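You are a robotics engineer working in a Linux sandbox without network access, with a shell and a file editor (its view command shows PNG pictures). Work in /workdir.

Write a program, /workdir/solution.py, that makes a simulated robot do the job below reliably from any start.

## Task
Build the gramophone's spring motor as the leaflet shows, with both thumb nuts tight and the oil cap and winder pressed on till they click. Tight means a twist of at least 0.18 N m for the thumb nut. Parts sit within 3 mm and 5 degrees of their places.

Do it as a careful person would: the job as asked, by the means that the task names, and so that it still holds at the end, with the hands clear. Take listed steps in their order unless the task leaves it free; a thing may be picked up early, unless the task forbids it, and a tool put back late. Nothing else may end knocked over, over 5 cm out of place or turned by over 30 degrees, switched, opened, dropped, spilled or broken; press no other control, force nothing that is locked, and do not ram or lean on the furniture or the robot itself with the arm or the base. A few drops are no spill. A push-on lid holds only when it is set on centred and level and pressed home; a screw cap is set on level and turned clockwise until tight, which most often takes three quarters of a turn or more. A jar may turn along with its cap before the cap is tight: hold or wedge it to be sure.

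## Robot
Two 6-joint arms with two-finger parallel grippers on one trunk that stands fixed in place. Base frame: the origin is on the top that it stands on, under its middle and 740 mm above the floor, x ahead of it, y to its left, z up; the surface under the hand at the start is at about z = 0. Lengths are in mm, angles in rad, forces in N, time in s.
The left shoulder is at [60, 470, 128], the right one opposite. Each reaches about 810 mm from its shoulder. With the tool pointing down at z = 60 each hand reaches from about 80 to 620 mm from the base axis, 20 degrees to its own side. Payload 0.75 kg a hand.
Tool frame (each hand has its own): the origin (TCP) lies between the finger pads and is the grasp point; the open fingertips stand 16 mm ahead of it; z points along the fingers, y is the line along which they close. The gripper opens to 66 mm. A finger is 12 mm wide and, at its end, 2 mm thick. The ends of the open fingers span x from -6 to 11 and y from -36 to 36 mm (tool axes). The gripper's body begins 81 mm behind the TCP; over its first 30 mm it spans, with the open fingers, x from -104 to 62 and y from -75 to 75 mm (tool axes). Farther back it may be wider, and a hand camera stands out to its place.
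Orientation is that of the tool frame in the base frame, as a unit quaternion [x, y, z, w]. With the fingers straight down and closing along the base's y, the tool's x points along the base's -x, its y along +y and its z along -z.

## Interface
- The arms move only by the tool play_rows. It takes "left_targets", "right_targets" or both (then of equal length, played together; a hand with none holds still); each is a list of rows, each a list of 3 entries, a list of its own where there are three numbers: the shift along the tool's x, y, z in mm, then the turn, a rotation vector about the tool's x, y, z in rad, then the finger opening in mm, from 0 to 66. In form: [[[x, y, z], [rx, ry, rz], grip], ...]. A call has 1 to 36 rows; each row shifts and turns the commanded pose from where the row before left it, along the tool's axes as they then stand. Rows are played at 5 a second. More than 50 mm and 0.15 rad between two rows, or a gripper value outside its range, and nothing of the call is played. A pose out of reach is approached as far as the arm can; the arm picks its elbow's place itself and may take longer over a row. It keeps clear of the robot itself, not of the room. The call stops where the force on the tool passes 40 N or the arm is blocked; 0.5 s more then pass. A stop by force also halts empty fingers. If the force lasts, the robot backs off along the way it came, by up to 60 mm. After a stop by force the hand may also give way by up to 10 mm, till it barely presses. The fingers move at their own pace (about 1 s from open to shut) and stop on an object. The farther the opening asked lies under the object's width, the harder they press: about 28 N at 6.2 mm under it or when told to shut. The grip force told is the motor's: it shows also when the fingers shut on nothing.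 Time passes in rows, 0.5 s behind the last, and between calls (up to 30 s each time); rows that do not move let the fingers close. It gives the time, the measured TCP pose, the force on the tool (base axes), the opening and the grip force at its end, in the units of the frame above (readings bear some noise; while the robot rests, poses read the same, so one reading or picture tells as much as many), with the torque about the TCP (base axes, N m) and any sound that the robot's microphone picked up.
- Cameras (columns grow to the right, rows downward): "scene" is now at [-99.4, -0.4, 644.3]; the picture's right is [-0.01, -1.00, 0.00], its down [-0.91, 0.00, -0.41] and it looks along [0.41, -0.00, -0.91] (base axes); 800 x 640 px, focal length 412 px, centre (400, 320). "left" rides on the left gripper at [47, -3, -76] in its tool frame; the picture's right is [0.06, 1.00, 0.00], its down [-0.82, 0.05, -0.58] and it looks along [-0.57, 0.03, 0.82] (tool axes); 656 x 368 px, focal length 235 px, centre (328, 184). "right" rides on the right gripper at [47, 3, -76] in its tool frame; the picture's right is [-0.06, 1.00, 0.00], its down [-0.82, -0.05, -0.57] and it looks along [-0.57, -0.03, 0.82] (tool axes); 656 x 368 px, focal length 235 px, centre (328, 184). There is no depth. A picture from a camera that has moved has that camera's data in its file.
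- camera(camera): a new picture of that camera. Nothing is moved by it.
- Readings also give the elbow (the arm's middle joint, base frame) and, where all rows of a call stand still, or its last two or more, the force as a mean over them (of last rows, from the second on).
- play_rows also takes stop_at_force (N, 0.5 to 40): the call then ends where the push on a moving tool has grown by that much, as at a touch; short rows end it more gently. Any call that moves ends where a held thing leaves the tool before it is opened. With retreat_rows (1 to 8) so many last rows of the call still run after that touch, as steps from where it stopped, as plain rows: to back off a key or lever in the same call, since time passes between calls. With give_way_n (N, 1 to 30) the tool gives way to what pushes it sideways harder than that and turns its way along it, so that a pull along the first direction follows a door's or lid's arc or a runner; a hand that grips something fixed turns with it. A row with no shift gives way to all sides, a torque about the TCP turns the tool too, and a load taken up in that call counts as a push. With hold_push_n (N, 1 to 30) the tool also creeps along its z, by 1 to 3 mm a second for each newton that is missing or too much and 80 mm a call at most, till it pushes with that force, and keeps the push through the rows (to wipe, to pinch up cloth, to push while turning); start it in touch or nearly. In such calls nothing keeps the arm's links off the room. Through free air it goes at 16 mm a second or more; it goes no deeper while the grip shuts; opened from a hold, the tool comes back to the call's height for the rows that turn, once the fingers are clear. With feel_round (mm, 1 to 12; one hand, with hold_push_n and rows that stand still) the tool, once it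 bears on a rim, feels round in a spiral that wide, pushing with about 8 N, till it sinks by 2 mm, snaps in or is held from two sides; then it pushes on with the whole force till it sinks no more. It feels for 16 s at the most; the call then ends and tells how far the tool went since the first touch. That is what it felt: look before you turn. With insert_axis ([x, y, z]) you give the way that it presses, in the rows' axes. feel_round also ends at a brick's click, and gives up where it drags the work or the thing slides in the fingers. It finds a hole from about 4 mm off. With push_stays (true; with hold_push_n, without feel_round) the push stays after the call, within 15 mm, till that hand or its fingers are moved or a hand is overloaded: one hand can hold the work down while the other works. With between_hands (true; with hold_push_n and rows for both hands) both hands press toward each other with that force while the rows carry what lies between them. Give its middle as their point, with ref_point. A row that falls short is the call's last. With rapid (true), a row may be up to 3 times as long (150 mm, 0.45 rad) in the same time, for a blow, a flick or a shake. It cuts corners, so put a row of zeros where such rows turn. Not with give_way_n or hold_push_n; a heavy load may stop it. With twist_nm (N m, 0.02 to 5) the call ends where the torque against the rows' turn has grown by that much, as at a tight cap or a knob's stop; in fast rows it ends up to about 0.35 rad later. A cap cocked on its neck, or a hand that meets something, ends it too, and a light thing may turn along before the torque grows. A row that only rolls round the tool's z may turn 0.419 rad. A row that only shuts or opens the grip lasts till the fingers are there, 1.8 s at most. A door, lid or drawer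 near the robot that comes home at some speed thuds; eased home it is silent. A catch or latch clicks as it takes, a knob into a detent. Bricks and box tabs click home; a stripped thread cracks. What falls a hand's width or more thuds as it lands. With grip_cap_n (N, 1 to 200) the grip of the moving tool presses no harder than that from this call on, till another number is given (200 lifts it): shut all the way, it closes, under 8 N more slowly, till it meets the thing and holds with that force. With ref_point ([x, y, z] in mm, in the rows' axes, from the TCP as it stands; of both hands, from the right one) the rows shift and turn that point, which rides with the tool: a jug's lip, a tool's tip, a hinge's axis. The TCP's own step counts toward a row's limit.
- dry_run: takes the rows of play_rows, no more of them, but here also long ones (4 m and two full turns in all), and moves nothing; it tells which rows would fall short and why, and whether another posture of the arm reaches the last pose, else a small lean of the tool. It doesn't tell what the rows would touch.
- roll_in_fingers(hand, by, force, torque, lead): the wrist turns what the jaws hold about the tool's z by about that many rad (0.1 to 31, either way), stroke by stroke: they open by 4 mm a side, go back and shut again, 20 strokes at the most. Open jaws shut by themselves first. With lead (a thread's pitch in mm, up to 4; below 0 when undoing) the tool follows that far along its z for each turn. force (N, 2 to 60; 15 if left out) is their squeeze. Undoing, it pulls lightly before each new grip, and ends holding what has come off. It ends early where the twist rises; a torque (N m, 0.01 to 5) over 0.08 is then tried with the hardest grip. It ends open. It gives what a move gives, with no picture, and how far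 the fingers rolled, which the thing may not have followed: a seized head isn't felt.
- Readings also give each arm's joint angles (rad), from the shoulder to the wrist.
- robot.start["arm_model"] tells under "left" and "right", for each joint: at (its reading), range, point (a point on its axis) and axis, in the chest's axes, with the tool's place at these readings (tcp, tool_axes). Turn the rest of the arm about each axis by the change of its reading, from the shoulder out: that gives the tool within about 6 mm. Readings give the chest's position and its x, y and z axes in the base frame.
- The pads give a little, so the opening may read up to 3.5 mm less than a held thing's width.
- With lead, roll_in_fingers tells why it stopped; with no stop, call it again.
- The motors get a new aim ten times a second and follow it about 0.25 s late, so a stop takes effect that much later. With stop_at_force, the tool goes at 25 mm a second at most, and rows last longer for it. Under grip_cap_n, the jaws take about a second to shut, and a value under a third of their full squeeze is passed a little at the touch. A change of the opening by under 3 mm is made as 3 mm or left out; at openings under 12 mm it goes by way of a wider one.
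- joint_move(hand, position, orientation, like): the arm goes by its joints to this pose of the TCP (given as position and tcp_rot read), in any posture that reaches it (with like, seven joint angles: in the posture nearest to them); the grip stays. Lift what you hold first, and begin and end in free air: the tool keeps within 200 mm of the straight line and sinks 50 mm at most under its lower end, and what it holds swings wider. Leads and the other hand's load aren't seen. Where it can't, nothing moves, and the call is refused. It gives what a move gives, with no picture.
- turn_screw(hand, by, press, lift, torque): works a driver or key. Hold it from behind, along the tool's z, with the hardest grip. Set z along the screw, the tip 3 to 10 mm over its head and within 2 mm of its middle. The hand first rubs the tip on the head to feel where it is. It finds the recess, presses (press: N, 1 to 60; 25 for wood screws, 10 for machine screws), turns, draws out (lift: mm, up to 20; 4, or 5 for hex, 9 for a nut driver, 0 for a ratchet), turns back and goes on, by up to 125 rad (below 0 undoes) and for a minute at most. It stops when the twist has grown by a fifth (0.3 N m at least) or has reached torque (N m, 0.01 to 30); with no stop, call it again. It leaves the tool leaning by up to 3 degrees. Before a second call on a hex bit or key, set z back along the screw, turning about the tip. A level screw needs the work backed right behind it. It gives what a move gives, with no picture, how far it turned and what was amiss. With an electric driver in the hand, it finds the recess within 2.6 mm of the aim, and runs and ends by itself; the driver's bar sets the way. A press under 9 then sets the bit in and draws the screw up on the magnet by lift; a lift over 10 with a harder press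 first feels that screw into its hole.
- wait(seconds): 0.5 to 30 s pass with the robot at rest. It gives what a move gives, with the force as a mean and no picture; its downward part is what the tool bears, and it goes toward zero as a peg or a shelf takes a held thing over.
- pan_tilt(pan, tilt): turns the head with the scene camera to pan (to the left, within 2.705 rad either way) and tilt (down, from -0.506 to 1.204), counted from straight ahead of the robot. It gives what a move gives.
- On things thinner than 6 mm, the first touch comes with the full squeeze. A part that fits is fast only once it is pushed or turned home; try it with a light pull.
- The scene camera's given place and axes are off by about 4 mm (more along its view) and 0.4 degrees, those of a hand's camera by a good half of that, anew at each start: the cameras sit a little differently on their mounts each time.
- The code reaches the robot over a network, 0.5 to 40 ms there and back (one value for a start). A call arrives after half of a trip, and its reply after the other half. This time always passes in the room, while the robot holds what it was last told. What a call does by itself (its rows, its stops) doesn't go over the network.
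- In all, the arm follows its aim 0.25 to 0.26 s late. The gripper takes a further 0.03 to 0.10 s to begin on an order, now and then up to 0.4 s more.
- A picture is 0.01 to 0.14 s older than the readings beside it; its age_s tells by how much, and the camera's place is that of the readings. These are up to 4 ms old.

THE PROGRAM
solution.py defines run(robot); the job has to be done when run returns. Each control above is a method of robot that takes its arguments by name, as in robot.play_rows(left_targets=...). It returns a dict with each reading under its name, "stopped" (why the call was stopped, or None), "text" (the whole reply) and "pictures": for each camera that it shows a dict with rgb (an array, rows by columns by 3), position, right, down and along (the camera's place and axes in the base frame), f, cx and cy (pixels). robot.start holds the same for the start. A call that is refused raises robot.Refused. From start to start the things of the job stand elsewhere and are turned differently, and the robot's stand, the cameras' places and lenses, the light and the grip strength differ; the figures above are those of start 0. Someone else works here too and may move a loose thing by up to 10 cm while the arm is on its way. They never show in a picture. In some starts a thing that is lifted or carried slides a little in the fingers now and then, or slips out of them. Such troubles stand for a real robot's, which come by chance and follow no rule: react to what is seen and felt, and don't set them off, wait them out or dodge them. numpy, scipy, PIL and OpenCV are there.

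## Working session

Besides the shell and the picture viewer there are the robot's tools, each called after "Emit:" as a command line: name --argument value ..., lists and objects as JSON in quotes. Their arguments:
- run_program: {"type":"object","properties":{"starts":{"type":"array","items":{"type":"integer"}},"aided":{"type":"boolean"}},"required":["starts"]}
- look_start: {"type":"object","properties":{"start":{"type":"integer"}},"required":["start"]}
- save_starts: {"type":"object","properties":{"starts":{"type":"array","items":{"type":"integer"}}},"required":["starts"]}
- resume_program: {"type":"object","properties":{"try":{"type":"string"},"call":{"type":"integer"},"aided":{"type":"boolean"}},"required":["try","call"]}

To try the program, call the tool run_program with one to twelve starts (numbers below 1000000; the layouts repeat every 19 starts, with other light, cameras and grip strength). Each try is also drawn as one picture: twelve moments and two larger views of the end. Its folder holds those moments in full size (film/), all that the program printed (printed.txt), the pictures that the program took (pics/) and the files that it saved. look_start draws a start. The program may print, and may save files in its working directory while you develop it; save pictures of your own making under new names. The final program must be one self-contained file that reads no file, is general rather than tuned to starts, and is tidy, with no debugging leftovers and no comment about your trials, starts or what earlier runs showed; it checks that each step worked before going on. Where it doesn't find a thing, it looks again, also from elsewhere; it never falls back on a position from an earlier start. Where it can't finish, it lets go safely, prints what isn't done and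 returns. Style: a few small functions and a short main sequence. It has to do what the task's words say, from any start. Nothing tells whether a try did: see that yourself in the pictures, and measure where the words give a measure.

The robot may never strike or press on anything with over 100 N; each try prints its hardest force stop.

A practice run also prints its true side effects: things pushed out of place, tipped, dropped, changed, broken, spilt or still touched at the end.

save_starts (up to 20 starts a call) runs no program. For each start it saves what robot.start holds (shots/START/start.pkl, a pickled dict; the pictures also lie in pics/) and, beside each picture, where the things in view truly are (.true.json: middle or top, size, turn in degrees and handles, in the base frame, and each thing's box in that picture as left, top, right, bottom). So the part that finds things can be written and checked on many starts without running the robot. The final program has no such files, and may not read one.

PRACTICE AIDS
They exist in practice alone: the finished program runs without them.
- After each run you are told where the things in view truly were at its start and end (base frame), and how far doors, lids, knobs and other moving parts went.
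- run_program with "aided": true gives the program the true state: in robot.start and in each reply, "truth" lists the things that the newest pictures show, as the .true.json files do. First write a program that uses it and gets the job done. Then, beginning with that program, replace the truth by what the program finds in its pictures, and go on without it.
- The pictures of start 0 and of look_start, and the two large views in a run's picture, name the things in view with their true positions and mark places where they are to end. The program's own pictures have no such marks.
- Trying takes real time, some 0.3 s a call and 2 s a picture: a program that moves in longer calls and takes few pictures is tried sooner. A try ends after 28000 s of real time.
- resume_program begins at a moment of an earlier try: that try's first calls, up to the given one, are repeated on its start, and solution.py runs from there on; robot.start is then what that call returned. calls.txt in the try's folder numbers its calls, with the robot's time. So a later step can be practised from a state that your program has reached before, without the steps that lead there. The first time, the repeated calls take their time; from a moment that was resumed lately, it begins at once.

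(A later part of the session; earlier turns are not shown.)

```bash
cd /workdir && ls && wc -l core.py parts.py calib.py room.py job.py
```

```text
__pycache__
a1.py
a10.py
a11.py
a12.py
a13.py
a14.py
a15.py
a16.py
a17.py
a18.py
a19.py
a2.py
a20.py
a21.py
a22.py
a23.py
a24.py
a25.py
a26.py
a27.py
a28.py
a3.py
a4.py
a5.py
a6.py
a7.py
a8.py
a9.py
b1.py
b2.py
b3.py
b4.py
b5.py
b6.py
bak
build.py
c1.py
c2.py
c3.py
c4.py
c5.py
c6.py
c7.py
c8.py
calib.py
core.py
d1.py
d2.py
d3.py
d4.py
d5.py
data.py
dev.py
e1.py
e2.py
e3.py
e4.py
e5.py
e6.py
e7.py
ed.py
exp10.py
final_v1.py
job.py
kin.py
lg.sh
lint.py
logs.py
mont.py
parts.py
pics
pv.py
pw.py
rep.py
resume.txt
room.py
runs
shots
show.py
solution.py
start0
stub.py
upto.txt
vis.py
w
  477 core.py
  259 parts.py
   57 calib.py
  195 room.py
  877 job.py
 1865 total
```

```bash
cd /workdir && cat job.py
```

```text
from room import *
from calib import *

# ---------------------------------------------------------------- planning moves

Step = namedtuple("Step", "name post seat")
STEPS = [Step("fibre wheel", 3, 18), Step("spring barrel", 1, 18), Step("ratchet", 1, 43), Step("brass wheel", 2, 18),
         Step("governor", 4, 18), Step("pillar", 0, 18), Step("pillar", 5, 18), Step("motor bridge", 3, 60),
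         Step("rubber cushion", 0, 69), Step("rubber cushion", 5, 69), Step("thumb nut", 0, 78), Step("thumb nut", 5, 78),
         Step("winder", 1, 69), Step("turntable hub", 3, 69), Step("oil cap", 4, 69)]

# Where a standing part is taken from above, and a lying one from its side: height on the part, and opening there.
TOP_GRIPS = {"fibre wheel": (30, 15.8), "spring barrel": (19, 53.6), "ratchet": (7, 20.3), "brass wheel": (28, 43.8),
             "governor": (35, 16.6), "pillar": (32, 16.6), "motor bridge": (5, 27.6), "rubber cushion": (6, 16),
             "thumb nut": (6.5, 25), "turntable hub": (6, 28.6), "oil cap": (10, 14.8), "winder": (27, 4.2)}
SIDE_GRIPS = {"winder": (8, 18), "governor": (7, 12.2), "brass wheel": (10, 12.2), "fibre wheel": (8, 43.8), "pillar": (9, 16.6)}
PAD = np.array([3.5, 0, 12])
PRESS_POINTS = {"winder": 33.5, "oil cap": 17}
LEAST_SCORES = {"rubber cushion": 0.52, "thumb nut": 0.48, "winder": 0.48, "turntable hub": 0.34, "oil cap": 0.36}
NUT_TORQUE, STROKE = 0.28, 5.6
BED_VIEWS = [(0, 60, 190, 0, 0), (-30, 50, 170, -0.7, 0), (0, 75, 150, -1.57, 0), (30, 60, 150, -2.4, 0),
             (0, 20, 135, -1.57, 0), (-20, 200, 100, -1.3, 0), (0, 170, 120, -1.57, 0.5)]
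SEARCH_SPOTS = np.array([(x, side * y, 0.0) for x, y in ((300, 70), (110, 70), (300, 270), (110, 270), (500, 330))
                         for side in (1, -1)])
MEETING_PLACES = np.array([(230, 110, 220), (230, 170, 250), (290, 210, 260), (200, 200, 280)])
TRAVEL_HEIGHT = 160
REACH = 555


class NoRoom(Setback):
    """A thing is hemmed in."""


def endwise(hold):
    """Whether the fingers close along the axis of a part that has this pose in the hand."""
    return abs(hold[1, 2]) > 0.8


def grip_of(name, hold):
    """The height on a part at which the fingers take it, and their opening there."""
    if endwise(hold):
        return HEIGHTS[name] / 2, HEIGHTS[name] - 0.5
    height = apply(inv(hold), PAD)[2]
    return min(TOP_GRIPS[name], SIDE_GRIPS.get(name, TOP_GRIPS[name]), key=lambda grip: abs(grip[0] - height))


def opening_for(name, hold):
    return min(66, grip_of(name, hold)[1] + (26 if name == "rubber cushion" else 23))


def fit_to_mount(hold):
    return hold[2, 2] < -0.99


def fit_to_hand_over(name, hold):
    return grip_of(name, hold) == SIDE_GRIPS.get(name)


def panel(x0, x1, half_y, z0, z1):
    xz = np.linspace([x0, z0], [x1, z1], int(abs(x1 - x0) / 12) + 2)
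    return [[x, y, z] for x, z in xz for y in np.linspace(-half_y, half_y, int(half_y / 6) + 2)]


# The gripper's rail, the housing on one side of it, the camera on the other, and the wrist.
HAND_BODY = np.vstack([panel(-42, 34, 75, -77, -77), panel(-42, 34, 75, -115, -115), panel(-80, -42, 27, -77, -77),
                       panel(-106, -80, 27, -95, -77), panel(-106, -42, 27, -140, -140), panel(34, 62, 14, -66, -66),
                       ring(40, -150), ring(50, -240)])


def hand_points(opening):
    """Points on the outside of the gripper, in the tool frame."""
    fingers = [[x, side * (opening / 2 + y), 16 - back] for back in range(0, 90, 6) for side in (1, -1)
               for x in np.linspace(-1 - 0.37 * back, min(9 + 0.2 * back, 22), 3) for y in (0, min(2.5 + 0.45 * back, 28))]
    return np.vstack([fingers, HAND_BODY])


def skin(name):
    """Points all over the outside of a part."""
    points = CLOUDS[name]
    return np.vstack([points * [s, 1, 1] for s in np.linspace(0, 1, 12 if name == "motor bridge" else 2)])


def clearance(maps, points):
    """By how many of the growing margins the points stay clear of everything."""
    at = cells(points)
    return sum(bool((points[:, 2] > heights[at]).all()) for heights in maps)


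def within_reach(arm, tool):
    return norm((apply(tool, -200 * Z) - arm.shoulder)[:2]) < REACH


def ways_to_take(name, T):
    """Height on the part, the hand's yaw and lean, and how far that is from the plainest way, for a part at pose T."""
    if upright(T):
        yaws = heading(T[:3, 0]) + np.arange(0, 6.2, np.pi if name in ("winder", "motor bridge") else np.pi / 12)
        return [(TOP_GRIPS[name][0], yaw, lean, 2 * abs(lean) + 2 * bool(lean))
                for yaw in yaws for lean in (0, 0.25, -0.25, 0.5, -0.5)]
    if not has_heading(name, T):
        return [(SIDE_GRIPS[name][0], yaw, -lean, 1 - lean) for yaw in np.arange(0, 6.2, np.pi / 12) for lean in (0.95, 0.87, 0.78)]
    axis, slope = T[:3, 2], np.arcsin(T[2, 2])
    ways = [(SIDE_GRIPS[name][0], heading(way * axis) + skew, way * (slope + lean), 4 * abs(skew) + abs(lean - 0.2) - way)
            for way in (1, -1) for skew in (0, -0.15, 0.15, -0.3, 0.3) for lean in (0, 0.15, 0.3, 0.5)]
    if abs(slope) < 0.1:  # by its other end, or by both, a hemmed-in part can at least be moved into the open
        ways += [(height, heading(axis) + turn + flip, lean, 12 + abs(lean)) for flip in (0, np.pi) for lean in (0, 0.3, -0.3)
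                 for height, turn in ((TOP_GRIPS[name][0], 0), (HEIGHTS[name] / 2, np.pi / 2))]
    return ways


def grasps(name, T):
    """Tool poses that take a part at pose T, each with how far it is from the plainest grasp."""
    pad = PAD * [0.4, 1, 1] if name == "thumb nut" else PAD
    for height, yaw, lean, cost in ways_to_take(name, T):
        yield hand_down(apply(T, Z * height), yaw) @ pose(turn=-Y * lean) @ pose(-pad), cost


class Bench:
    """The robot's two arms and what is known of the table before them."""

    def __init__(self, robot):
        self.robot = robot
        self.arms = [Arm(robot, side) for side in ("left", "right")]
        self.fixed = np.zeros(GRID.shape[:2], np.float32)
        self.levels, self.feet = self.fixed, robot_feet(self.arms)
        self.bed, self.leaflet, self.scene_camera = None, None, None
        self.mounted, self.loose, self.unknown = [], [], []
        self.close_ups, self.glimpses, self.shifted = [], [], []

    def other(self, arm):
        return self.arms[arm is self.arms[0]]

    def snapped(self):
        return any("snap" in arm.sounds for arm in self.arms)

    def obstacles(self, without=None, points=np.zeros((0, 3))):
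        """Maps of the height of everything on the table, grown by ever wider margins."""
        things = self.mounted + [thing for thing in self.loose + self.unknown if thing is not without]
        solids = [apply(thing.pose, piece) for thing in things for _, piece in SHAPES[thing.name]]
        heights = height_map(solids + ([] if self.bed is None else bed_solids(self.bed)))
        np.maximum.at(heights, cells(points), points[:, 2])
        heights = np.max([heights, self.fixed, self.levels + 6 * (self.levels == BOARD_TOP)], 0)
        return [cv2.dilate(heights - 5 * (heights == 0), disc(radius)) for radius in (1, 2, 3, 5)]

    def route(self, arm, goals, maps):
        """A path through free air to the first goal and straight on through the others; None if there is none."""
        last = arm.solve(goals[-1])
        tail = None if last is None else arm.straight(last, goals[-2::-1] if len(goals) > 1 else [])
        if tail is None or not all(arm.elbow_fits(q) for q in tail):
            return None
        start, points = arm.q + arm.zero, hand_points(arm.opening)
        if arm.held:
            points = np.vstack([points, apply(arm.hold, skin(arm.held))])
        halfway = (start + tail[-1]) / 2
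        hubs = [arm.solve(hand_down([230, arm.sign * y, z], 0)) for y, z in ((200, 190), (230, 250), (330, 230))]
        detours = [[halfway - [0, lift, 0, 0, 0, 0]] for lift in (0, 0.08)] + [[np.r_[q[:5], halfway[5]]] for q in hubs]
        for detour in detours:
            stations = [start, *detour, tail[-1]]
            path = [start] + [q for a, b in zip(stations, stations[1:]) for q in arm.sweep(a, b)[1:]]
            clear = all(clearance(maps[-1:], apply(arm.chain(q)[0], points) - 8 * Z)
                        and (arm.elbow_fits(q) or not arm.elbow_fits(start)) for q in path[2:-2])
            if clear and arm.allows(path + tail[-2::-1]):
                return path
        return None

    def approach(self, arm, tool):
        """The pose at travelling height from which the tool comes down to a pose."""
        high = at_height(tool, max(tool[2, 3], TRAVEL_HEIGHT))
        outward = (apply(high, -200 * Z) - arm.shoulder) * [1, 1, 0]
        nearest = 300 - arm.elbow_room / max(0.1, -arm.sign * unit(outward)[1])
        return moved(high, unit(outward) * np.clip(norm(outward), nearest, 540) - outward)

    def go(self, arm, *goals, maps=None):
        """Travels to the first goal if the arm can also go on from there through the others."""
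        high = self.approach(arm, goals[0])
        path = self.route(arm, [high, *goals], maps or self.obstacles())
        if path is None:
            return False
        arm.follow(path)
        arm.sync(arm.aim)
        arm.move(goals[0])
        return True

    def rise(self, arm, back=0):
        clear = moved(arm.pose, -arm.pose[:3, 2] * back) if not arm.held else moved(arm.pose, Z * back)
        arm.move(clear, step=15)
        arm.move(self.approach(arm, clear))

    def park(self, arm):
        goal = hand_down([270, arm.sign * 440, 190], 0)
        if norm(gap(arm.pose, goal)[:3]) > 25 and not self.go(arm, goal):
            raise Setback("no way to the arm's resting place")

    def overview(self):
        """The scene camera's picture with both arms out of the way."""
        for arm in self.arms:
            self.park(arm)
        reply = self.robot.camera(camera="scene")
        self.truth = reply.get("truth")  #dev
        picture = reply["pictures"]["scene"]
        view = View(picture, camera_pose(picture) if self.scene_camera is None else self.scene_camera)
        view.maps = evidence(view)
        self.leaflet = find_leaflet(view)[1]
        self.fixed = fixtures(self.feet, self.leaflet)
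        return view

    def missing(self):
        """The small parts that are still to be mounted."""
        return [step.name for step in STEPS[len(self.mounted):] if step.name in SMALL_PARTS]

    def solids(self):
        """The large things and the mounted parts, which aren't to be mistaken for loose ones."""
        rests = [apply(thing.pose, block("wood", 108, 25, -thing.pose[2, 3], 9)[1])
                 for thing in self.loose if thing.name == "motor bridge"]
        mounted = [apply(thing.pose, CLOUDS[thing.name]) for thing in self.mounted]
        return self.feet + [apply(self.leaflet, LEAFLET)] + bed_solids(self.bed) + rests + mounted

    def fit_bed(self, view, spread, start=None):
        """The bed's pose by its edges, and the share of them found."""
        free = view.free.copy()
        for thing in self.mounted:
            view.hide(silhouette(view, apply(thing.pose, CLOUDS[thing.name]))[:, 0])
        bed, _, found = fit(view, self.bed if start is None else start, bed_outline, spread)
        view.free = free
        return bed, found

    def follow_bed(self, view):
        """Keeps up with the bed if it has been shifted."""
        level = [10, 10, 0.01, 1e-4, 1e-4, 0.1]
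        bed, found = self.fit_bed(view, level)
        if found < 0.6:
            bed, found = self.fit_bed(view, level, find_bed(view)[1])
        if found > 0.6 and norm(twist_of(inv(bed) @ self.bed) * [1, 1, 0, 0, 0, 100]) > 3:
            note('BED MOVED', gap(self.bed, bed), found)  #dev
            self.mounted = [thing._replace(pose=bed @ inv(self.bed) @ thing.pose) for thing in self.mounted]
            self.bed = bed

    def spot_parts(self, view):
        return sightings(view, self.fixed, self.levels, self.solids(), sorted(set(self.missing())))

    def survey(self):
        """Takes stock of the loose parts. What a hand's camera has seen of a spot counts before the scene camera's view."""
        view = self.overview()
        self.follow_bed(view)
        self.levels = ledges(view, self.fixed, self.bed)
        mounted = [thing.name for thing in self.mounted]
        self.loose = [] if "motor bridge" in mounted else find_bridge(view, self.fixed, self.levels) or self.glimpses
        found = self.spot_parts(view)
        parts, self.unknown = share_out(self.close_ups + found, self.missing())
        self.loose += parts
        if self.truth:  #dev
            off = self.feet[0].mean(0) * [1, 1, 0]  #dev
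            err = lambda t: min([norm((middle(i.name, i.pose) - t['centre'] - off)[:2]) for i in self.loose + self.mounted if i.name == t['name']] + [999])  #dev
            note('survey', len(found), [(t['name'], t['centre'], t['tilt'], int(err(t))) for t in self.truth if t['name'] in TOP_GRIPS and err(t) > 15], [(t.name, t.pose[:2, 3].round()) for t in self.unknown])  #dev

    def parallax(self, a, b):
        """How far apart two things appear to the scene camera, in mm."""
        a, b = middle(a.name, a.pose), middle(b.name, b.pose)
        return norm(np.cross(b - a, unit(a - self.scene_camera[:3, 3])))

    def seen_close(self, thing):
        return any(distance(ranked[0], thing) < 16 for ranked in self.close_ups)

    def forget(self, thing):
        self.loose, self.glimpses = [other for other in self.loose if other is not thing], []
        self.close_ups = [ranked for ranked in self.close_ups if distance(ranked[0], thing) > 16]

    def rule_out(self, thing):
        """Notes that there is no part where one seemed to be."""
        self.forget(thing)
        self.close_ups.insert(0, [Thing(name, thing.pose, 0) for name in SMALL_PARTS])

    def seat(self, step, yaw, z):
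        """The pose of a step's part on its post, with its underside at height z."""
        return self.bed @ pose([0, 0 if step.name == "motor bridge" else POSTS[step.post, 1], z], Z * yaw)

    def arms_for(self, step):
        return [arm for arm in self.arms if within_reach(arm, hand_down(self.seat(step, 0, 0)[:3, 3], 0))]


# ---------------------------------------------------------------- taking and setting down

def room_for(thing, tool, maps):
    points = hand_points(opening_for(thing.name, inv(tool) @ thing.pose))
    return clearance(maps, np.vstack([apply(tool, points - Z * back) for back in (0, 35, 70)]))


def ranked_grasps(thing, arms, takers, maps, failed=()):
    """The grasps that clear everything, the best first: roomy, plain, in sight, and by an arm that suits the step."""
    ranked = []
    for tool, cost in grasps(thing.name, thing.pose):
        room = room_for(thing, tool, maps)
        for arm in arms if room else ():
            q = arm.solve(tool @ pose(-Z * 70)) if within_reach(arm, tool) else None
            if q is not None and arm.elbow_fits(q):
                sight_line = np.linspace(middle(thing.name, thing.pose), apply(tool, arm.mount[:3, 3]), 25)[3:]
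< truncated lines 296-530 >
...ev
    ts = [t for t in PICS[-1]['truth'] or [] if t['name'] == arm.held]  #dev
    return min([(np.round(t['centre'] - m).tolist(), t['tilt']) for t in ts], key=lambda e: norm(e[0]), default=None)  #dev
def where(tag, arm, post):  #dev
    note(tag, gap(post, arm.pose @ arm.hold) * [1, 1, 1, 57, 57, 57], 'F', arm.force, arm.opening)  #dev
def over(arm, post, z):
    """The tool's pose that has the held part on the axis of a post, with its underside at height z."""
    return moved(post, Z * z) @ inv(arm.hold)


def height_of(arm):
    return (arm.pose @ arm.hold)[2, 3]


def go_over(bench, arm, step):
    """Brings the hand over a step's post, fingers across the row. Gives the pose of the post's foot."""
    yaws = [np.pi / 2] if step.name == "motor bridge" else [np.pi / 2, -np.pi / 2]
    for post in sorted((bench.seat(step, yaw, 0) for yaw in yaws), key=lambda post: -arm.sign * over(arm, post, 0)[1, 0]):
        if bench.go(arm, over(arm, post, POSTS[step.post, 2] + 14), over(arm, post, step.seat)):
            return post
    raise Setback("there is no way to the post")


def sight_post(bench, view, step, post):
    """The pose of a post's foot as a hand's camera has it."""
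    bed, found = bench.fit_bed(view, [4, 4, 3, 0.01, 0.01, 0.02])
    shift = apply(bed, POSTS[step.post]) - apply(bench.bed, POSTS[step.post])
    note('bed', found, shift, np.degrees(gap(bench.bed, bed)[5]))  #dev
    if found < 0.5:
        raise Setback("the motor bed isn't where it was seen")
    return moved(post, shift * [1, 1, 0], Z * gap(bench.bed, bed)[5])


def line_up(bench, arm, step):
    """Carries the held part over its post and sights both. Gives the pose of the post's foot."""
    post = go_over(bench, arm, step)
    check_hold(arm)
    view = arm.look()
    score, T = relocate(view, step.name, arm.pose @ arm.hold, 8)
    note('in hand', score, twist_of(inv(arm.pose) @ T @ inv(arm.hold)) * [1, 1, 1, 57, 57, 57], true_hold(arm))  #dev
    if step.name == "motor bridge" and score > 0.3:
        arm.hold = inv(arm.pose) @ T
    elif score > 0.4:  # a slide along the fingers looks the same as one across them, so meet it halfway
        arm.hold = moved(arm.hold, X * gap(arm.hold, inv(arm.pose) @ T)[0] / 2)
    view.hide(silhouette(view, apply(T, CLOUDS[step.name]))[:, 0])
    return sight_post(bench, view, step, post)


def revisit(bench, arm, step):
    """Brings an empty hand back over a step's post. Gives the pose of the post's foot."""
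    arm.hold = inv(hand_down(Z * TOP_GRIPS[step.name][0], 0) @ pose(-PAD))
    arm.grip = opening_for(step.name, arm.hold)
    post = go_over(bench, arm, step)
    return sight_post(bench, arm.look(), step, post)


def on_axis(arm, post):
    return norm(gap(post, arm.pose @ arm.hold)[:2]) < 7


def feel_way(arm, post):
    """Has a part that is held up on its post feel round for the way down."""
    arm.push(4, 0.4, feel_round=5)
    arm.sync()
    check_hold(arm)
    if not on_axis(arm, post):
        raise Setback(f"the {arm.held} slid off its post")


def check_in_hand(arm):
    """Checks that the held part hasn't been pushed aside in the fingers."""
    score, T = relocate(arm.look(), arm.held, arm.pose @ arm.hold, 8)
    note('on axis', arm.held, score, (inv(arm.pose) @ T - arm.hold)[:2, 3], true_hold(arm))  #dev
    if score > 0.45 and norm(gap(arm.hold, inv(arm.pose) @ T)[:2]) > 4.5:
        arm.hold = moved(arm.hold, X * gap(arm.hold, inv(arm.pose) @ T)[0])
        raise Setback(f"the {arm.held} was pushed aside by its post")


def thread(arm, post, top):
    """Gets the post's tip into the held part's hole."""
    for _ in range(2):
        arm.move(over(arm, post, top + 4), step=5)
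        arm.settle(over(arm, post, top + 4), arm.hold[:3, 3])
        where('near', arm, post)  #dev
        arm.sink(height_of(arm) - top + 9)
        where('sunk', arm, post)  #dev
        if height_of(arm) > top - 5:
            feel_way(arm, post)
            where('felt', arm, post)  #dev
        if height_of(arm) < top - 3:
            return
    raise Setback(f"the {arm.held} doesn't go onto its post")


def lower(arm, post, seat):
    """Lowers the held part along its post in stages, feeling for the way where it is held up."""
    for _ in range(6):
        goal = max(height_of(arm) - 25, seat - 3)
        arm.move(over(arm, post, goal), step=8)
        where('lowered', arm, post)  #dev
        if height_of(arm) > goal + 7:
            arm.sync()
            feel_way(arm, post)
        elif goal < seat:
            break
    arm.sync()


def press(bench, arm, forces):
    """Presses down harder and harder until something snaps."""
    for force in forces:
        if not bench.snapped():
            arm.push(force, 2.4)
    arm.sync()


def put_on(bench, arm, step):
    """Puts the held part on its post and lets go of it. Gives the pose of the post's foot."""
    post = line_up(bench, arm, step)
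    thread(arm, post, POSTS[step.post, 2])
    check_in_hand(arm)
    try:
        if step.name != "thumb nut":
            lower(arm, post, step.seat)
        if step.name in PRESS_POINTS:
            press(bench, arm, (14, 22, 30))
    except Setback:
        if on_axis(arm, post):
            let_go(bench, arm)
        raise
    let_go(bench, arm)
    return post


def on_post(arm, step, post):
    """Whether the hand's camera shows a step's part on its post."""
    seat = moved(post, Z * step.seat)
    view = arm.look()
    score, T = refine(view, step.name, match(view, step.name, seat, 5)[1])
    note('mounted', step.name, score, gap(seat, T)[:2], [(t['centre'], t['tilt']) for t in PICS[-1]['truth'] or [] if t['name'] == step.name and norm(t['centre'] - seat[:3, 3]) < 60])  #dev
    return score > LEAST_SCORES.get(step.name, 0.22)


def regrip(arm, post, height, force):
    """Winds the open hand back and takes the nut anew, with the wrist's axis on the post and the fingertips at a height."""
    width = TOP_GRIPS["thumb nut"][1]
    arm.set_grip(width + 10)
    arm.roll(arm.sign * arm.aim[5] - STROKE / 2)
    tool = hand_down(apply(post, Z * (height + 16)), yaw_of(arm.pose))
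    if arm.pose[2, 3] > tool[2, 3] + 10:
        arm.move(moved(tool, Z * 22))
        arm.settle(moved(tool, Z * 22), PAD * Z, lateral=1.5, vertical=4)
        arm.move(tool, step=8)
    arm.settle(tool, PAD * Z, lateral=0.8, vertical=2)
    arm.set_grip(0, force)
    if abs(arm.opening - width) > 2.5:
        raise Setback("the fingers didn't get the thumb nut")


def tighten(arm, post, seat):
    """Runs a nut down its thread with a light grip, then draws it tight in small steps with a firm one."""
    for stroke in range(14):
        regrip(arm, post, seat + max(3, 5 - stroke), 12)
        if arm.roll(STROKE, twist_nm=0.08):
            regrip(arm, post, seat + 3, 200)
            for _ in range(14):
                arm.roll(0.06)
                if arm.twist() > NUT_TORQUE:
                    note('   twist', stroke, arm.last_twist, arm.opening, gap(post, arm.pose)[:3])  #dev
                    return
    raise Setback("it doesn't get tight")


def press_with_tips(bench, arm, step, post):
    """Presses a part home with the tips of the shut fingers."""
    tip = hand_down(apply(post, Z * (step.seat + PRESS_POINTS[step.name])), yaw_of(arm.pose)) @ pose([-4, 0, -16])
    arm.set_grip(0)
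    arm.move(moved(tip, Z * 14), step=10)
    arm.settle(moved(tip, Z * 8), PAD)
    press(bench, arm, (5, 20, 32))
    if not bench.snapped():
        raise Setback("it doesn't click")


def make_fast(bench, arm, step, post):
    """Tightens a nut, or presses on what hasn't clicked yet."""
    if step.name == "thumb nut":
        tighten(arm, post, step.seat)
        let_go(bench, arm)
    elif step.name in PRESS_POINTS and not bench.snapped():
        press_with_tips(bench, arm, step, post)
        bench.rise(arm, 30)


# ---------------------------------------------------------------- the job

def calibrate(bench):
    """Calibrates both arms and their cameras by looking at the bed from many sides."""
    calibration = Calibration(bench.arms, bench.bed)
    for arm in bench.arms:
        nearer = 0.6 * max(0, -arm.sign * bench.bed[1, 3])
        for x, y, z, yaw, pitch in BED_VIEWS:
            place = bench.bed[:3, 3] + [x, arm.sign * (y + nearer), z]
            if bench.go(arm, hand_down(place, arm.sign * yaw) @ pose(turn=-Y * pitch)):
                calibration.add(arm)
                bench.rise(arm)
        bench.park(arm)
    calibration.polish()
    calibration.polish()
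    note('calib', [calibration.count(a) for a in bench.arms], np.std(calibration.misses(calibration.x)), twist_of(calibration.bed) * [1, 1, 1, 57, 57, 57])  #dev
    if min(calibration.count(arm) for arm in bench.arms) < 4:
        raise Setback("the hands' cameras can't make out the motor bed")
    return calibration.bed


def prepare(bench):
    """Finds the bed, and calibrates both arms and all three cameras by it."""
    for arm in bench.arms:
        arm.sync()
        bench.park(arm)
        arm.find_fingers()
    view = bench.overview()
    view.camera = true_camera(view, bench.arms)
    for arm in bench.arms:
        arm.elbow_room = table_edge(view, arm.sign) - abs(arm.shoulder[1]) - 55
    bench.bed = find_bed(view)[1]
    seen, _ = bench.fit_bed(view, [5, 5, 2, 0.002, 0.002, 0.01])
    bench.bed = calibrate(bench)
    correction = bench.bed @ inv(seen)
    bench.scene_camera, bench.feet = correction @ view.camera, [apply(correction, foot) for foot in bench.feet]
    note('scene', gap(seen, bench.bed) * [1, 1, 1, 57, 57, 57])  #dev


def peer_at(bench, spot):
    """Has the nearer hand's camera take stock of the parts around a spot on the table."""
    for arm in sorted(bench.arms, key=lambda arm: norm(spot - arm.shoulder)):
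        for yaw in heading(spot - arm.shoulder) + np.array([0, 0.8, -0.8, 1.6, -1.6]):
            tool = hand_down(spot + Z * 170, yaw) @ pose(turn=Y * 0.25)
            if bench.go(arm, moved(tool, pose(turn=Z * yaw)[:3, 0] * -40)):
                view = arm.look()
                view.maps = evidence(view)
                found = [ranked for ranked in bench.spot_parts(view) if ranked[0].score > 0.42]
                note('peer', spot, [(r[0].name, r[0].pose[:3, 3].round(), round(r[0].score, 2)) for r in found], [t['centre'] for t in PICS[-1]['truth'] or [] if t['name'] == STEPS[len(bench.mounted)].name])  #dev
                bench.close_ups = found + bench.close_ups
                bench.glimpses = [t for t in find_bridge(view, bench.fixed, bench.levels) if t.score > 0.45]
                bench.park(arm)
                return [thing.name for thing in [ranked[0] for ranked in found] + bench.glimpses]
    return []


def find(bench, step):
    """The loose part for a step; None if it is hidden. What the scene camera doesn't show, the hands' cameras search for."""
    def candidates():
        bench.survey()
        return [thing for thing in bench.loose if thing.name == step.name and thing.score > 0.33]

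    things = candidates()
    if not things:
        doubtful = [thing.pose[:3, 3] * [1, 1, 0] for thing in bench.unknown + bench.loose if 0.25 < thing.score < 0.5]
        any(step.name in peer_at(bench, spot) for spot in doubtful[:3] + list(SEARCH_SPOTS))
        things = candidates()
    return max(things, key=lambda t: t.pose[1, 3] * np.sign(POSTS[step.post, 1]) + 2000 * min(t.score, 0.5), default=None)


def move_away(bench, things):
    """Sets the first of the things that a hand can get at down elsewhere."""
    for thing in things:
        try:
            arm = pick_up(bench, thing, bench.arms, [])
        except NoRoom:
            continue
        bench.shifted.append(thing.name)
        return set_aside(bench, arm, bench.arms, avoid=thing.pose[:3, 3])
    bench.close_ups, bench.shifted = [], []
    raise Setback("it can't be seen or got at")


def fetch(bench, step, failed):
    """Gets a step's part into a hand that can mount it and gives that arm; None if this took it only a stage further."""
    thing, takers = find(bench, step), bench.arms_for(step)
    others = [other for other in bench.loose if other is not thing and other.name in SMALL_PARTS and other.score > 0.33]
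    if thing is None:
        others = [other for other in others if other.name not in bench.shifted]
        return move_away(bench, sorted(others, key=lambda other: -np.prod(np.ptp(CLOUDS[other.name], axis=0))))
    try:
        arm = pick_up(bench, thing, takers, failed)
    except NoRoom:
        note('NO ROOM', thing.name, thing.pose[:3, 3], thing.score)  #dev
        if thing.score < 0.5 and thing.name in SMALL_PARTS and not bench.seen_close(thing):
            bench.rule_out(thing)
            peer_at(bench, thing.pose[:3, 3] * [1, 1, 0])
            return None
        return move_away(bench, sorted((o for o in others if distance(o, thing) < 130), key=lambda o: distance(o, thing)))
    if fit_to_hand_over(arm.held, arm.hold):
        arm = hand_over(bench, arm, takers)
    if arm in takers and fit_to_mount(arm.hold):
        return arm
    return set_aside(bench, arm, takers)


def carry_out(bench, step):
    """Fetches a step's part, mounts it and makes it fast. After a setback it takes stock and goes on from there."""
    failed, mounter, trouble = [], None, None
    for arm in bench.arms:
        arm.sounds = ""
    for _ in range(20):
        try:
            if trouble:
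                empty_hands(bench)
            if mounter:
                bench.survey()
                post = revisit(bench, mounter, step)
            else:
                mounter = fetch(bench, step, failed)
                if not mounter:
                    continue
                post = put_on(bench, mounter, step)
            if not on_post(mounter, step, post):
                mounter = None
                raise Setback("it isn't on its post")
            make_fast(bench, mounter, step, post)
            bench.mounted.append(Thing(step.name, moved(post, Z * step.seat), 1))
            return
        except Setback as setback:
            note('SETBACK', setback); print('SETBACK', step.name, str(setback)[:70])  #dev
            trouble = setback
    raise Setback(f"{step.name} on post {step.post + 1}: {trouble or 'it never got into the right hand'}")


def withdraw(bench):
    """Sets down whatever is still held and takes both hands clear."""
    try:
        empty_hands(bench)
    except (Setback, bench.robot.Refused) as trouble:
        print("The hands aren't at rest:", trouble)


def run(robot):
    bench = Bench(robot)
    try:
        prepare(bench)
        for step in STEPS:
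            carry_out(bench, step)
        print("The spring motor is built.")
    except (Setback, robot.Refused) as trouble:
        print("Stopped:", trouble)
        print("Not done:", ", ".join(f"{step.name} on post {step.post + 1}" for step in STEPS[len(bench.mounted):]))
    withdraw(bench)
```

```bash
cd /workdir && sed -n 294,532p job.py
```

```text
            if q is not None and arm.elbow_fits(q):
                sight_line = np.linspace(middle(thing.name, thing.pose), apply(tool, arm.mount[:3, 3]), 25)[3:]
                hidden = 3 - min(clearance(maps, sight_line), 3)
                wrong_arm = (arm in takers) != upright(thing.pose)
                tried = sum(norm(gap(tool, other)[3:]) < 0.6 for other in failed)
                faults = [4, 1.5, 0.5, 0][room - 1] + hidden + 2 * wrong_arm + 2 * tried + 0.3 * abs(q[5]) + abs(q[3])
                ranked.append((cost + faults, arm, tool))
    return [(arm, tool) for _, arm, tool in sorted(ranked, key=lambda option: option[0])]


def reach_for(bench, thing, arms, takers, failed=(), others=np.zeros((0, 3))):
    """Brings the best placed hand to a little way off its grasp. Gives the arm and the grasp."""
    maps, everything = bench.obstacles(thing, others), bench.obstacles(None, others)
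    for arm, tool in ranked_grasps(thing, arms, takers, maps, failed)[:60]:
        arm.grip = opening_for(thing.name, inv(tool) @ thing.pose)
        if bench.go(arm, tool @ pose(-Z * 70), tool, maps=everything):
            note('reach', thing.name, arm.side, thing.pose[:3, 3], 'yaw', np.degrees(yaw_of(tool)), 'lean', np.degrees(np.arccos(-tool[2, 2])), 'room', room_for(thing, tool, maps))  #dev
            return arm, tool
    raise NoRoom(f"neither hand can get at the {thing.name}")


def inspect(bench, arm, thing):
    """Makes sure by the hand's camera what a thing is and how it lies, and where its neighbours are."""
    view = arm.look()
    bench.forget(thing)
    for i, other in enumerate(bench.loose):
        if distance(other, thing) < 80:
            score, T = match(view, other.name, other.pose, 8)
            bench.loose[i] = other._replace(pose=T) if score > 0.45 else other
    if thing.name in SMALL_PARTS:
        pixel, names = view.pixels(middle(thing.name, thing.pose)), sorted(set(bench.missing()))
        ranked = identify(view, pixel, 16, bench.levels, names, doubt=0.04)
        if ranked[0].score > 0.36:
            bench.close_ups.insert(0, ranked)
        else:
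            bench.rule_out(thing)
    else:
        ways = [relocate(view, thing.name, turned(thing.name, thing.pose, a), 12) for a in (0, np.pi)]
        ranked = [Thing(thing.name, T, score) for score, T in sorted(ways, key=lambda way: -way[0])]
    seen = max((other for other in ranked if other.name == thing.name),
               key=lambda other: other.score - min(0.015 * bench.parallax(thing, other), 0.12))
    note('inspect', thing.name, gap(thing.pose, seen.pose) * [1, 1, 1, 57, 57, 57], [f"{t.name[:7]}{'' if upright(t.pose) else '~'}{t.pose[2, 3]:.0f}:{t.score:.2f}" for t in ranked[:4]])  #dev
    if seen.score < max(0.36, 0.85 * ranked[0].score):
        raise Setback(f"the {thing.name} isn't where it was seen")
    bench.loose.append(seen)
    return seen


def sight(arm, thing, reach):
    """The thing's pose as the hand's camera sees it now."""
    view = arm.look()
    score, T = relocate(view, thing.name, thing.pose, reach)
    note('sight', score, gap(thing.pose, T)[[0, 1, 2, 5]] * [1, 1, 1, 57])  #dev
    if score < (0.13 if norm(gap(thing.pose, T)[:2]) < 3 else 0.27):
        raise Setback(f"the {thing.name} isn't where it was seen")
    return thing._replace(pose=T)


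def following(tool, old, new):
    """The tool's pose moved along with the thing that it is to take."""
    if has_heading(old.name, old.pose):
        return new.pose @ inv(old.pose) @ tool
    return moved(tool, gap(old.pose, new.pose)[:3])


def feel_table(arm):
    """How much higher than reckoned the table lies under the fingertips."""
    arm.push(3, 1.6)
    height = apply(arm.pose, np.vstack(finger_points(arm.opening)))[:, 2].min()
    note('table at', height)  #dev
    arm.sync()
    return height


def close_on(arm, thing, tool):
    """From a little way off: homes in on the thing, shuts the fingers and checks the width that they hold."""
    arm.move(tool @ pose(-Z * 32), step=15)
    seen = sight(arm, thing, 8)
    tool, thing = following(tool, thing, seen), seen
    arm.settle(tool @ pose(-Z * 32), PAD, lateral=2, vertical=5)
    low = apply(tool, PAD)[2] < 9
    arm.move(moved(tool, Z * 4 * low), step=10)
    if low:
        lift = feel_table(arm)
        if abs(lift) > 6:
            raise Setback(f"the fingers met something beside the {thing.name}")
        tool = moved(tool, Z * lift)
    for _ in range(4):
        arm.settle(tool, PAD, lateral=1.0, vertical=1.2)
        seen = sight(arm, thing, 6)
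        tool, thing = following(tool, thing, seen), seen
        if norm(gap(arm.pose, tool)[:2]) < 2:
            break
    hold = inv(arm.pose) @ thing.pose
    height, width = grip_of(thing.name, hold)
    soft = thing.name == "rubber cushion"
    arm.set_grip(0, 18 if soft else 200)
    note('closed', arm.opening, arm.reply[arm.side + '_finger_force'], width, hold[:3, 3])  #dev
    if abs(arm.opening - width) > (4 if soft else 2):
        arm.set_grip(opening_for(thing.name, hold))
        raise Setback(f"the fingers didn't get the {thing.name}")
    arm.held, arm.hold, arm.width = thing.name, squared(hold, height, thing), arm.opening
    arm.rest = resting(thing.name, np.zeros(3), 0 if upright(thing.pose) else np.degrees(np.arccos(thing.pose[2, 2])), 0)


def squared(hold, height, thing):
    """A part's pose in the hand once the fingers have centred it and set its axis square to them."""
    if endwise(hold):
        return moved(hold, -Y * apply(hold, Z * height)[1])
    axis, point = unit(hold[:3, 2] * [1, 0, 1]), apply(hold, Z * height) * [1, 0, 1]
    across = np.cross(Y, axis) if upright(thing.pose) else Y
    across = across * np.sign(across @ hold[:3, 0] or 1)
    T = pose(point - axis * height)
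    T[:3, :3] = np.c_[across, np.cross(axis, across), axis]
    return T


def pick_up(bench, thing, takers, failed):
    """Takes a thing from the table, planning anew if it doesn't lie as it seemed to. Gives the arm that holds it."""
    for _ in range(4):
        arm, planned = reach_for(bench, thing, bench.arms, takers, failed)
        before, thing = thing, inspect(bench, arm, thing)
        tool = following(planned, before, thing)
        alike = thing.pose[:3, 2] @ before.pose[:3, 2] > 0.96 and norm(gap(tool, planned)[3:]) < 0.3
        if alike and room_for(thing, tool, bench.obstacles(thing)):
            bench.forget(thing)
            failed.append(tool)
            close_on(arm, thing, tool)
            failed.pop()
            bench.rise(arm, 40)
            check_hold(arm)
            return arm
        bench.rise(arm)
    raise Setback(f"the {thing.name} doesn't look the same from two sides")


def holds(arm):
    return bool(arm.held and abs(arm.opening - arm.width) < 2.5)


def check_hold(arm):
    if not holds(arm):
        raise Setback(f"the {arm.held} slipped out of the fingers")


def let_go(bench, arm):
    arm.held = None
    arm.set_grip(arm.opening + 16)
    bench.rise(arm, 30)


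def present(bench, giver):
    """Holds a part that was taken lying upright before the other hand."""
    for place in MEETING_PLACES * [1, -giver.sign, 1]:
        for skew in giver.sign * np.array([0.35, -0.35, 0, 0.7, -0.7]):
            tool = pose(place, Z * (heading(place - giver.shoulder) + skew - heading(giver.hold[2, :2]))) @ inv(giver.hold)
            if bench.go(giver, tool, tool @ pose(-Z * 60)):
                giver.settle(tool, lateral=5, vertical=5)
                giver.sync()
                return check_hold(giver)
    raise Setback("the hands can't meet")


def hand_over(bench, giver, takers):
    """Has the other hand take a part that was taken lying from above. Gives that hand's arm."""
    taker = bench.other(giver)
    bench.park(taker)
    present(bench, giver)
    fingers = np.vstack([hand_points(giver.opening) + shift for shift in (0, 2 * X, 3 * Z)])
    thing = Thing(giver.held, giver.pose @ giver.hold, 1)
    _, tool = reach_for(bench, thing, [taker], takers, others=apply(giver.pose, fingers))
    giver.sync()
    check_hold(giver)
    note('giver', (giver.pose @ giver.hold)[:3, 3] - thing.pose[:3, 3])  #dev
    seen = sight(taker, thing._replace(pose=giver.pose @ giver.hold), 15)
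    close_on(taker, seen, following(tool, thing, seen))
    giver.read(taker.reply); note('giver', (giver.pose @ giver.hold)[:3, 3] - thing.pose[:3, 3], true_hold(taker))  #dev
    giver.held = None
    giver.set_grip(giver.opening + 20)
    giver.move(giver.pose @ pose(-Z * 60), step=15)
    bench.park(giver)
    check_hold(taker)
    return taker


def resting_places(bench, arm, takers, avoid):
    """Poses in which the held part can be set down on the table for one of the takers, the best first."""
    maps, hand = bench.obstacles(), hand_points(min(66, arm.opening + 16))
    free = cv2.distanceTransform(np.uint8(maps[0] < 0), cv2.DIST_L2, 5) * CELL
    spots = [spot for spot in GRID[::5, ::5].reshape(-1, 3) if 100 < spot[0] < 350 and abs(spot[1]) < 300
             and norm(spot - avoid) > 80 and any(within_reach(taker, hand_down(spot, 0)) for taker in takers)]
    spots.sort(key=lambda spot: (norm(spot - bench.bed[:3, 3]) + abs(spot[1])) / 15 - min(free[cells(spot)], 45))
    for spot in spots:
        for turn in (0, 0.5, -0.5, 1, -1, 1.3, -1.3, 1.57, -1.57, 1.9, -1.9, 2.3, -2.3):
            T = pose(spot, Z * (heading(spot - arm.shoulder) + turn - yaw_of(arm.rest @ inv(arm.hold)))) @ arm.rest
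            tool = T @ inv(arm.hold)
            if within_reach(arm, tool) and clearance(maps, apply(T, skin(arm.held))) > 3 and clearance(maps, apply(tool, hand)) > 2:
                for _, later in ranked_grasps(Thing(arm.held, T, 1), takers, takers, maps)[:1]:
                    if fit_to_mount(inv(later) @ T) or fit_to_hand_over(arm.held, inv(later) @ T):
                        yield T


def set_aside(bench, arm, takers, avoid=np.zeros(3)):
    """Sets the held part down on the table, where one of the takers can get it."""
    for T in resting_places(bench, arm, takers, avoid):
        thing, tool = Thing(arm.held, T, 1), T @ inv(arm.hold)
        if bench.go(arm, moved(tool, Z * 25), tool):
            note('set aside', arm.held, T[:3, 3])  #dev
            check_hold(arm)
            arm.settle(moved(tool, Z * 12), lateral=4, vertical=4)
            arm.move(moved(tool, -Z * 5), step=4)
            note('   down', (arm.pose @ arm.hold)[:3, 3], arm.force)  #dev
            arm.sync()
            bench.forget(thing)
            bench.loose.append(thing)
            return let_go(bench, arm)
    raise Setback(f"there is no room to set the {arm.held} down")


def empty_hands(bench):
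    """Brings both hands up, with nothing left in them."""
    for arm in sorted(bench.arms, key=holds):
        arm.sync()
        if holds(arm):
            bench.rise(arm, 30)
            set_aside(bench, arm, bench.arms)
        else:
            arm.held = None
            arm.set_grip(max(arm.grip, arm.opening + 12))
            bench.rise(arm, 30 * (arm.pose[2, 3] < TRAVEL_HEIGHT - 10 or holds(bench.other(arm))))
        bench.park(arm)


# ---------------------------------------------------------------- mounting

def true_hold(arm):  #dev
    m = middle(arm.held, arm.pose @ arm.hold)  #dev
    ts = [t for t in PICS[-1]['truth'] or [] if t['name'] == arm.held]  #dev
    return min([(np.round(t['centre'] - m).tolist(), t['tilt']) for t in ts], key=lambda e: norm(e[0]), default=None)  #dev
```

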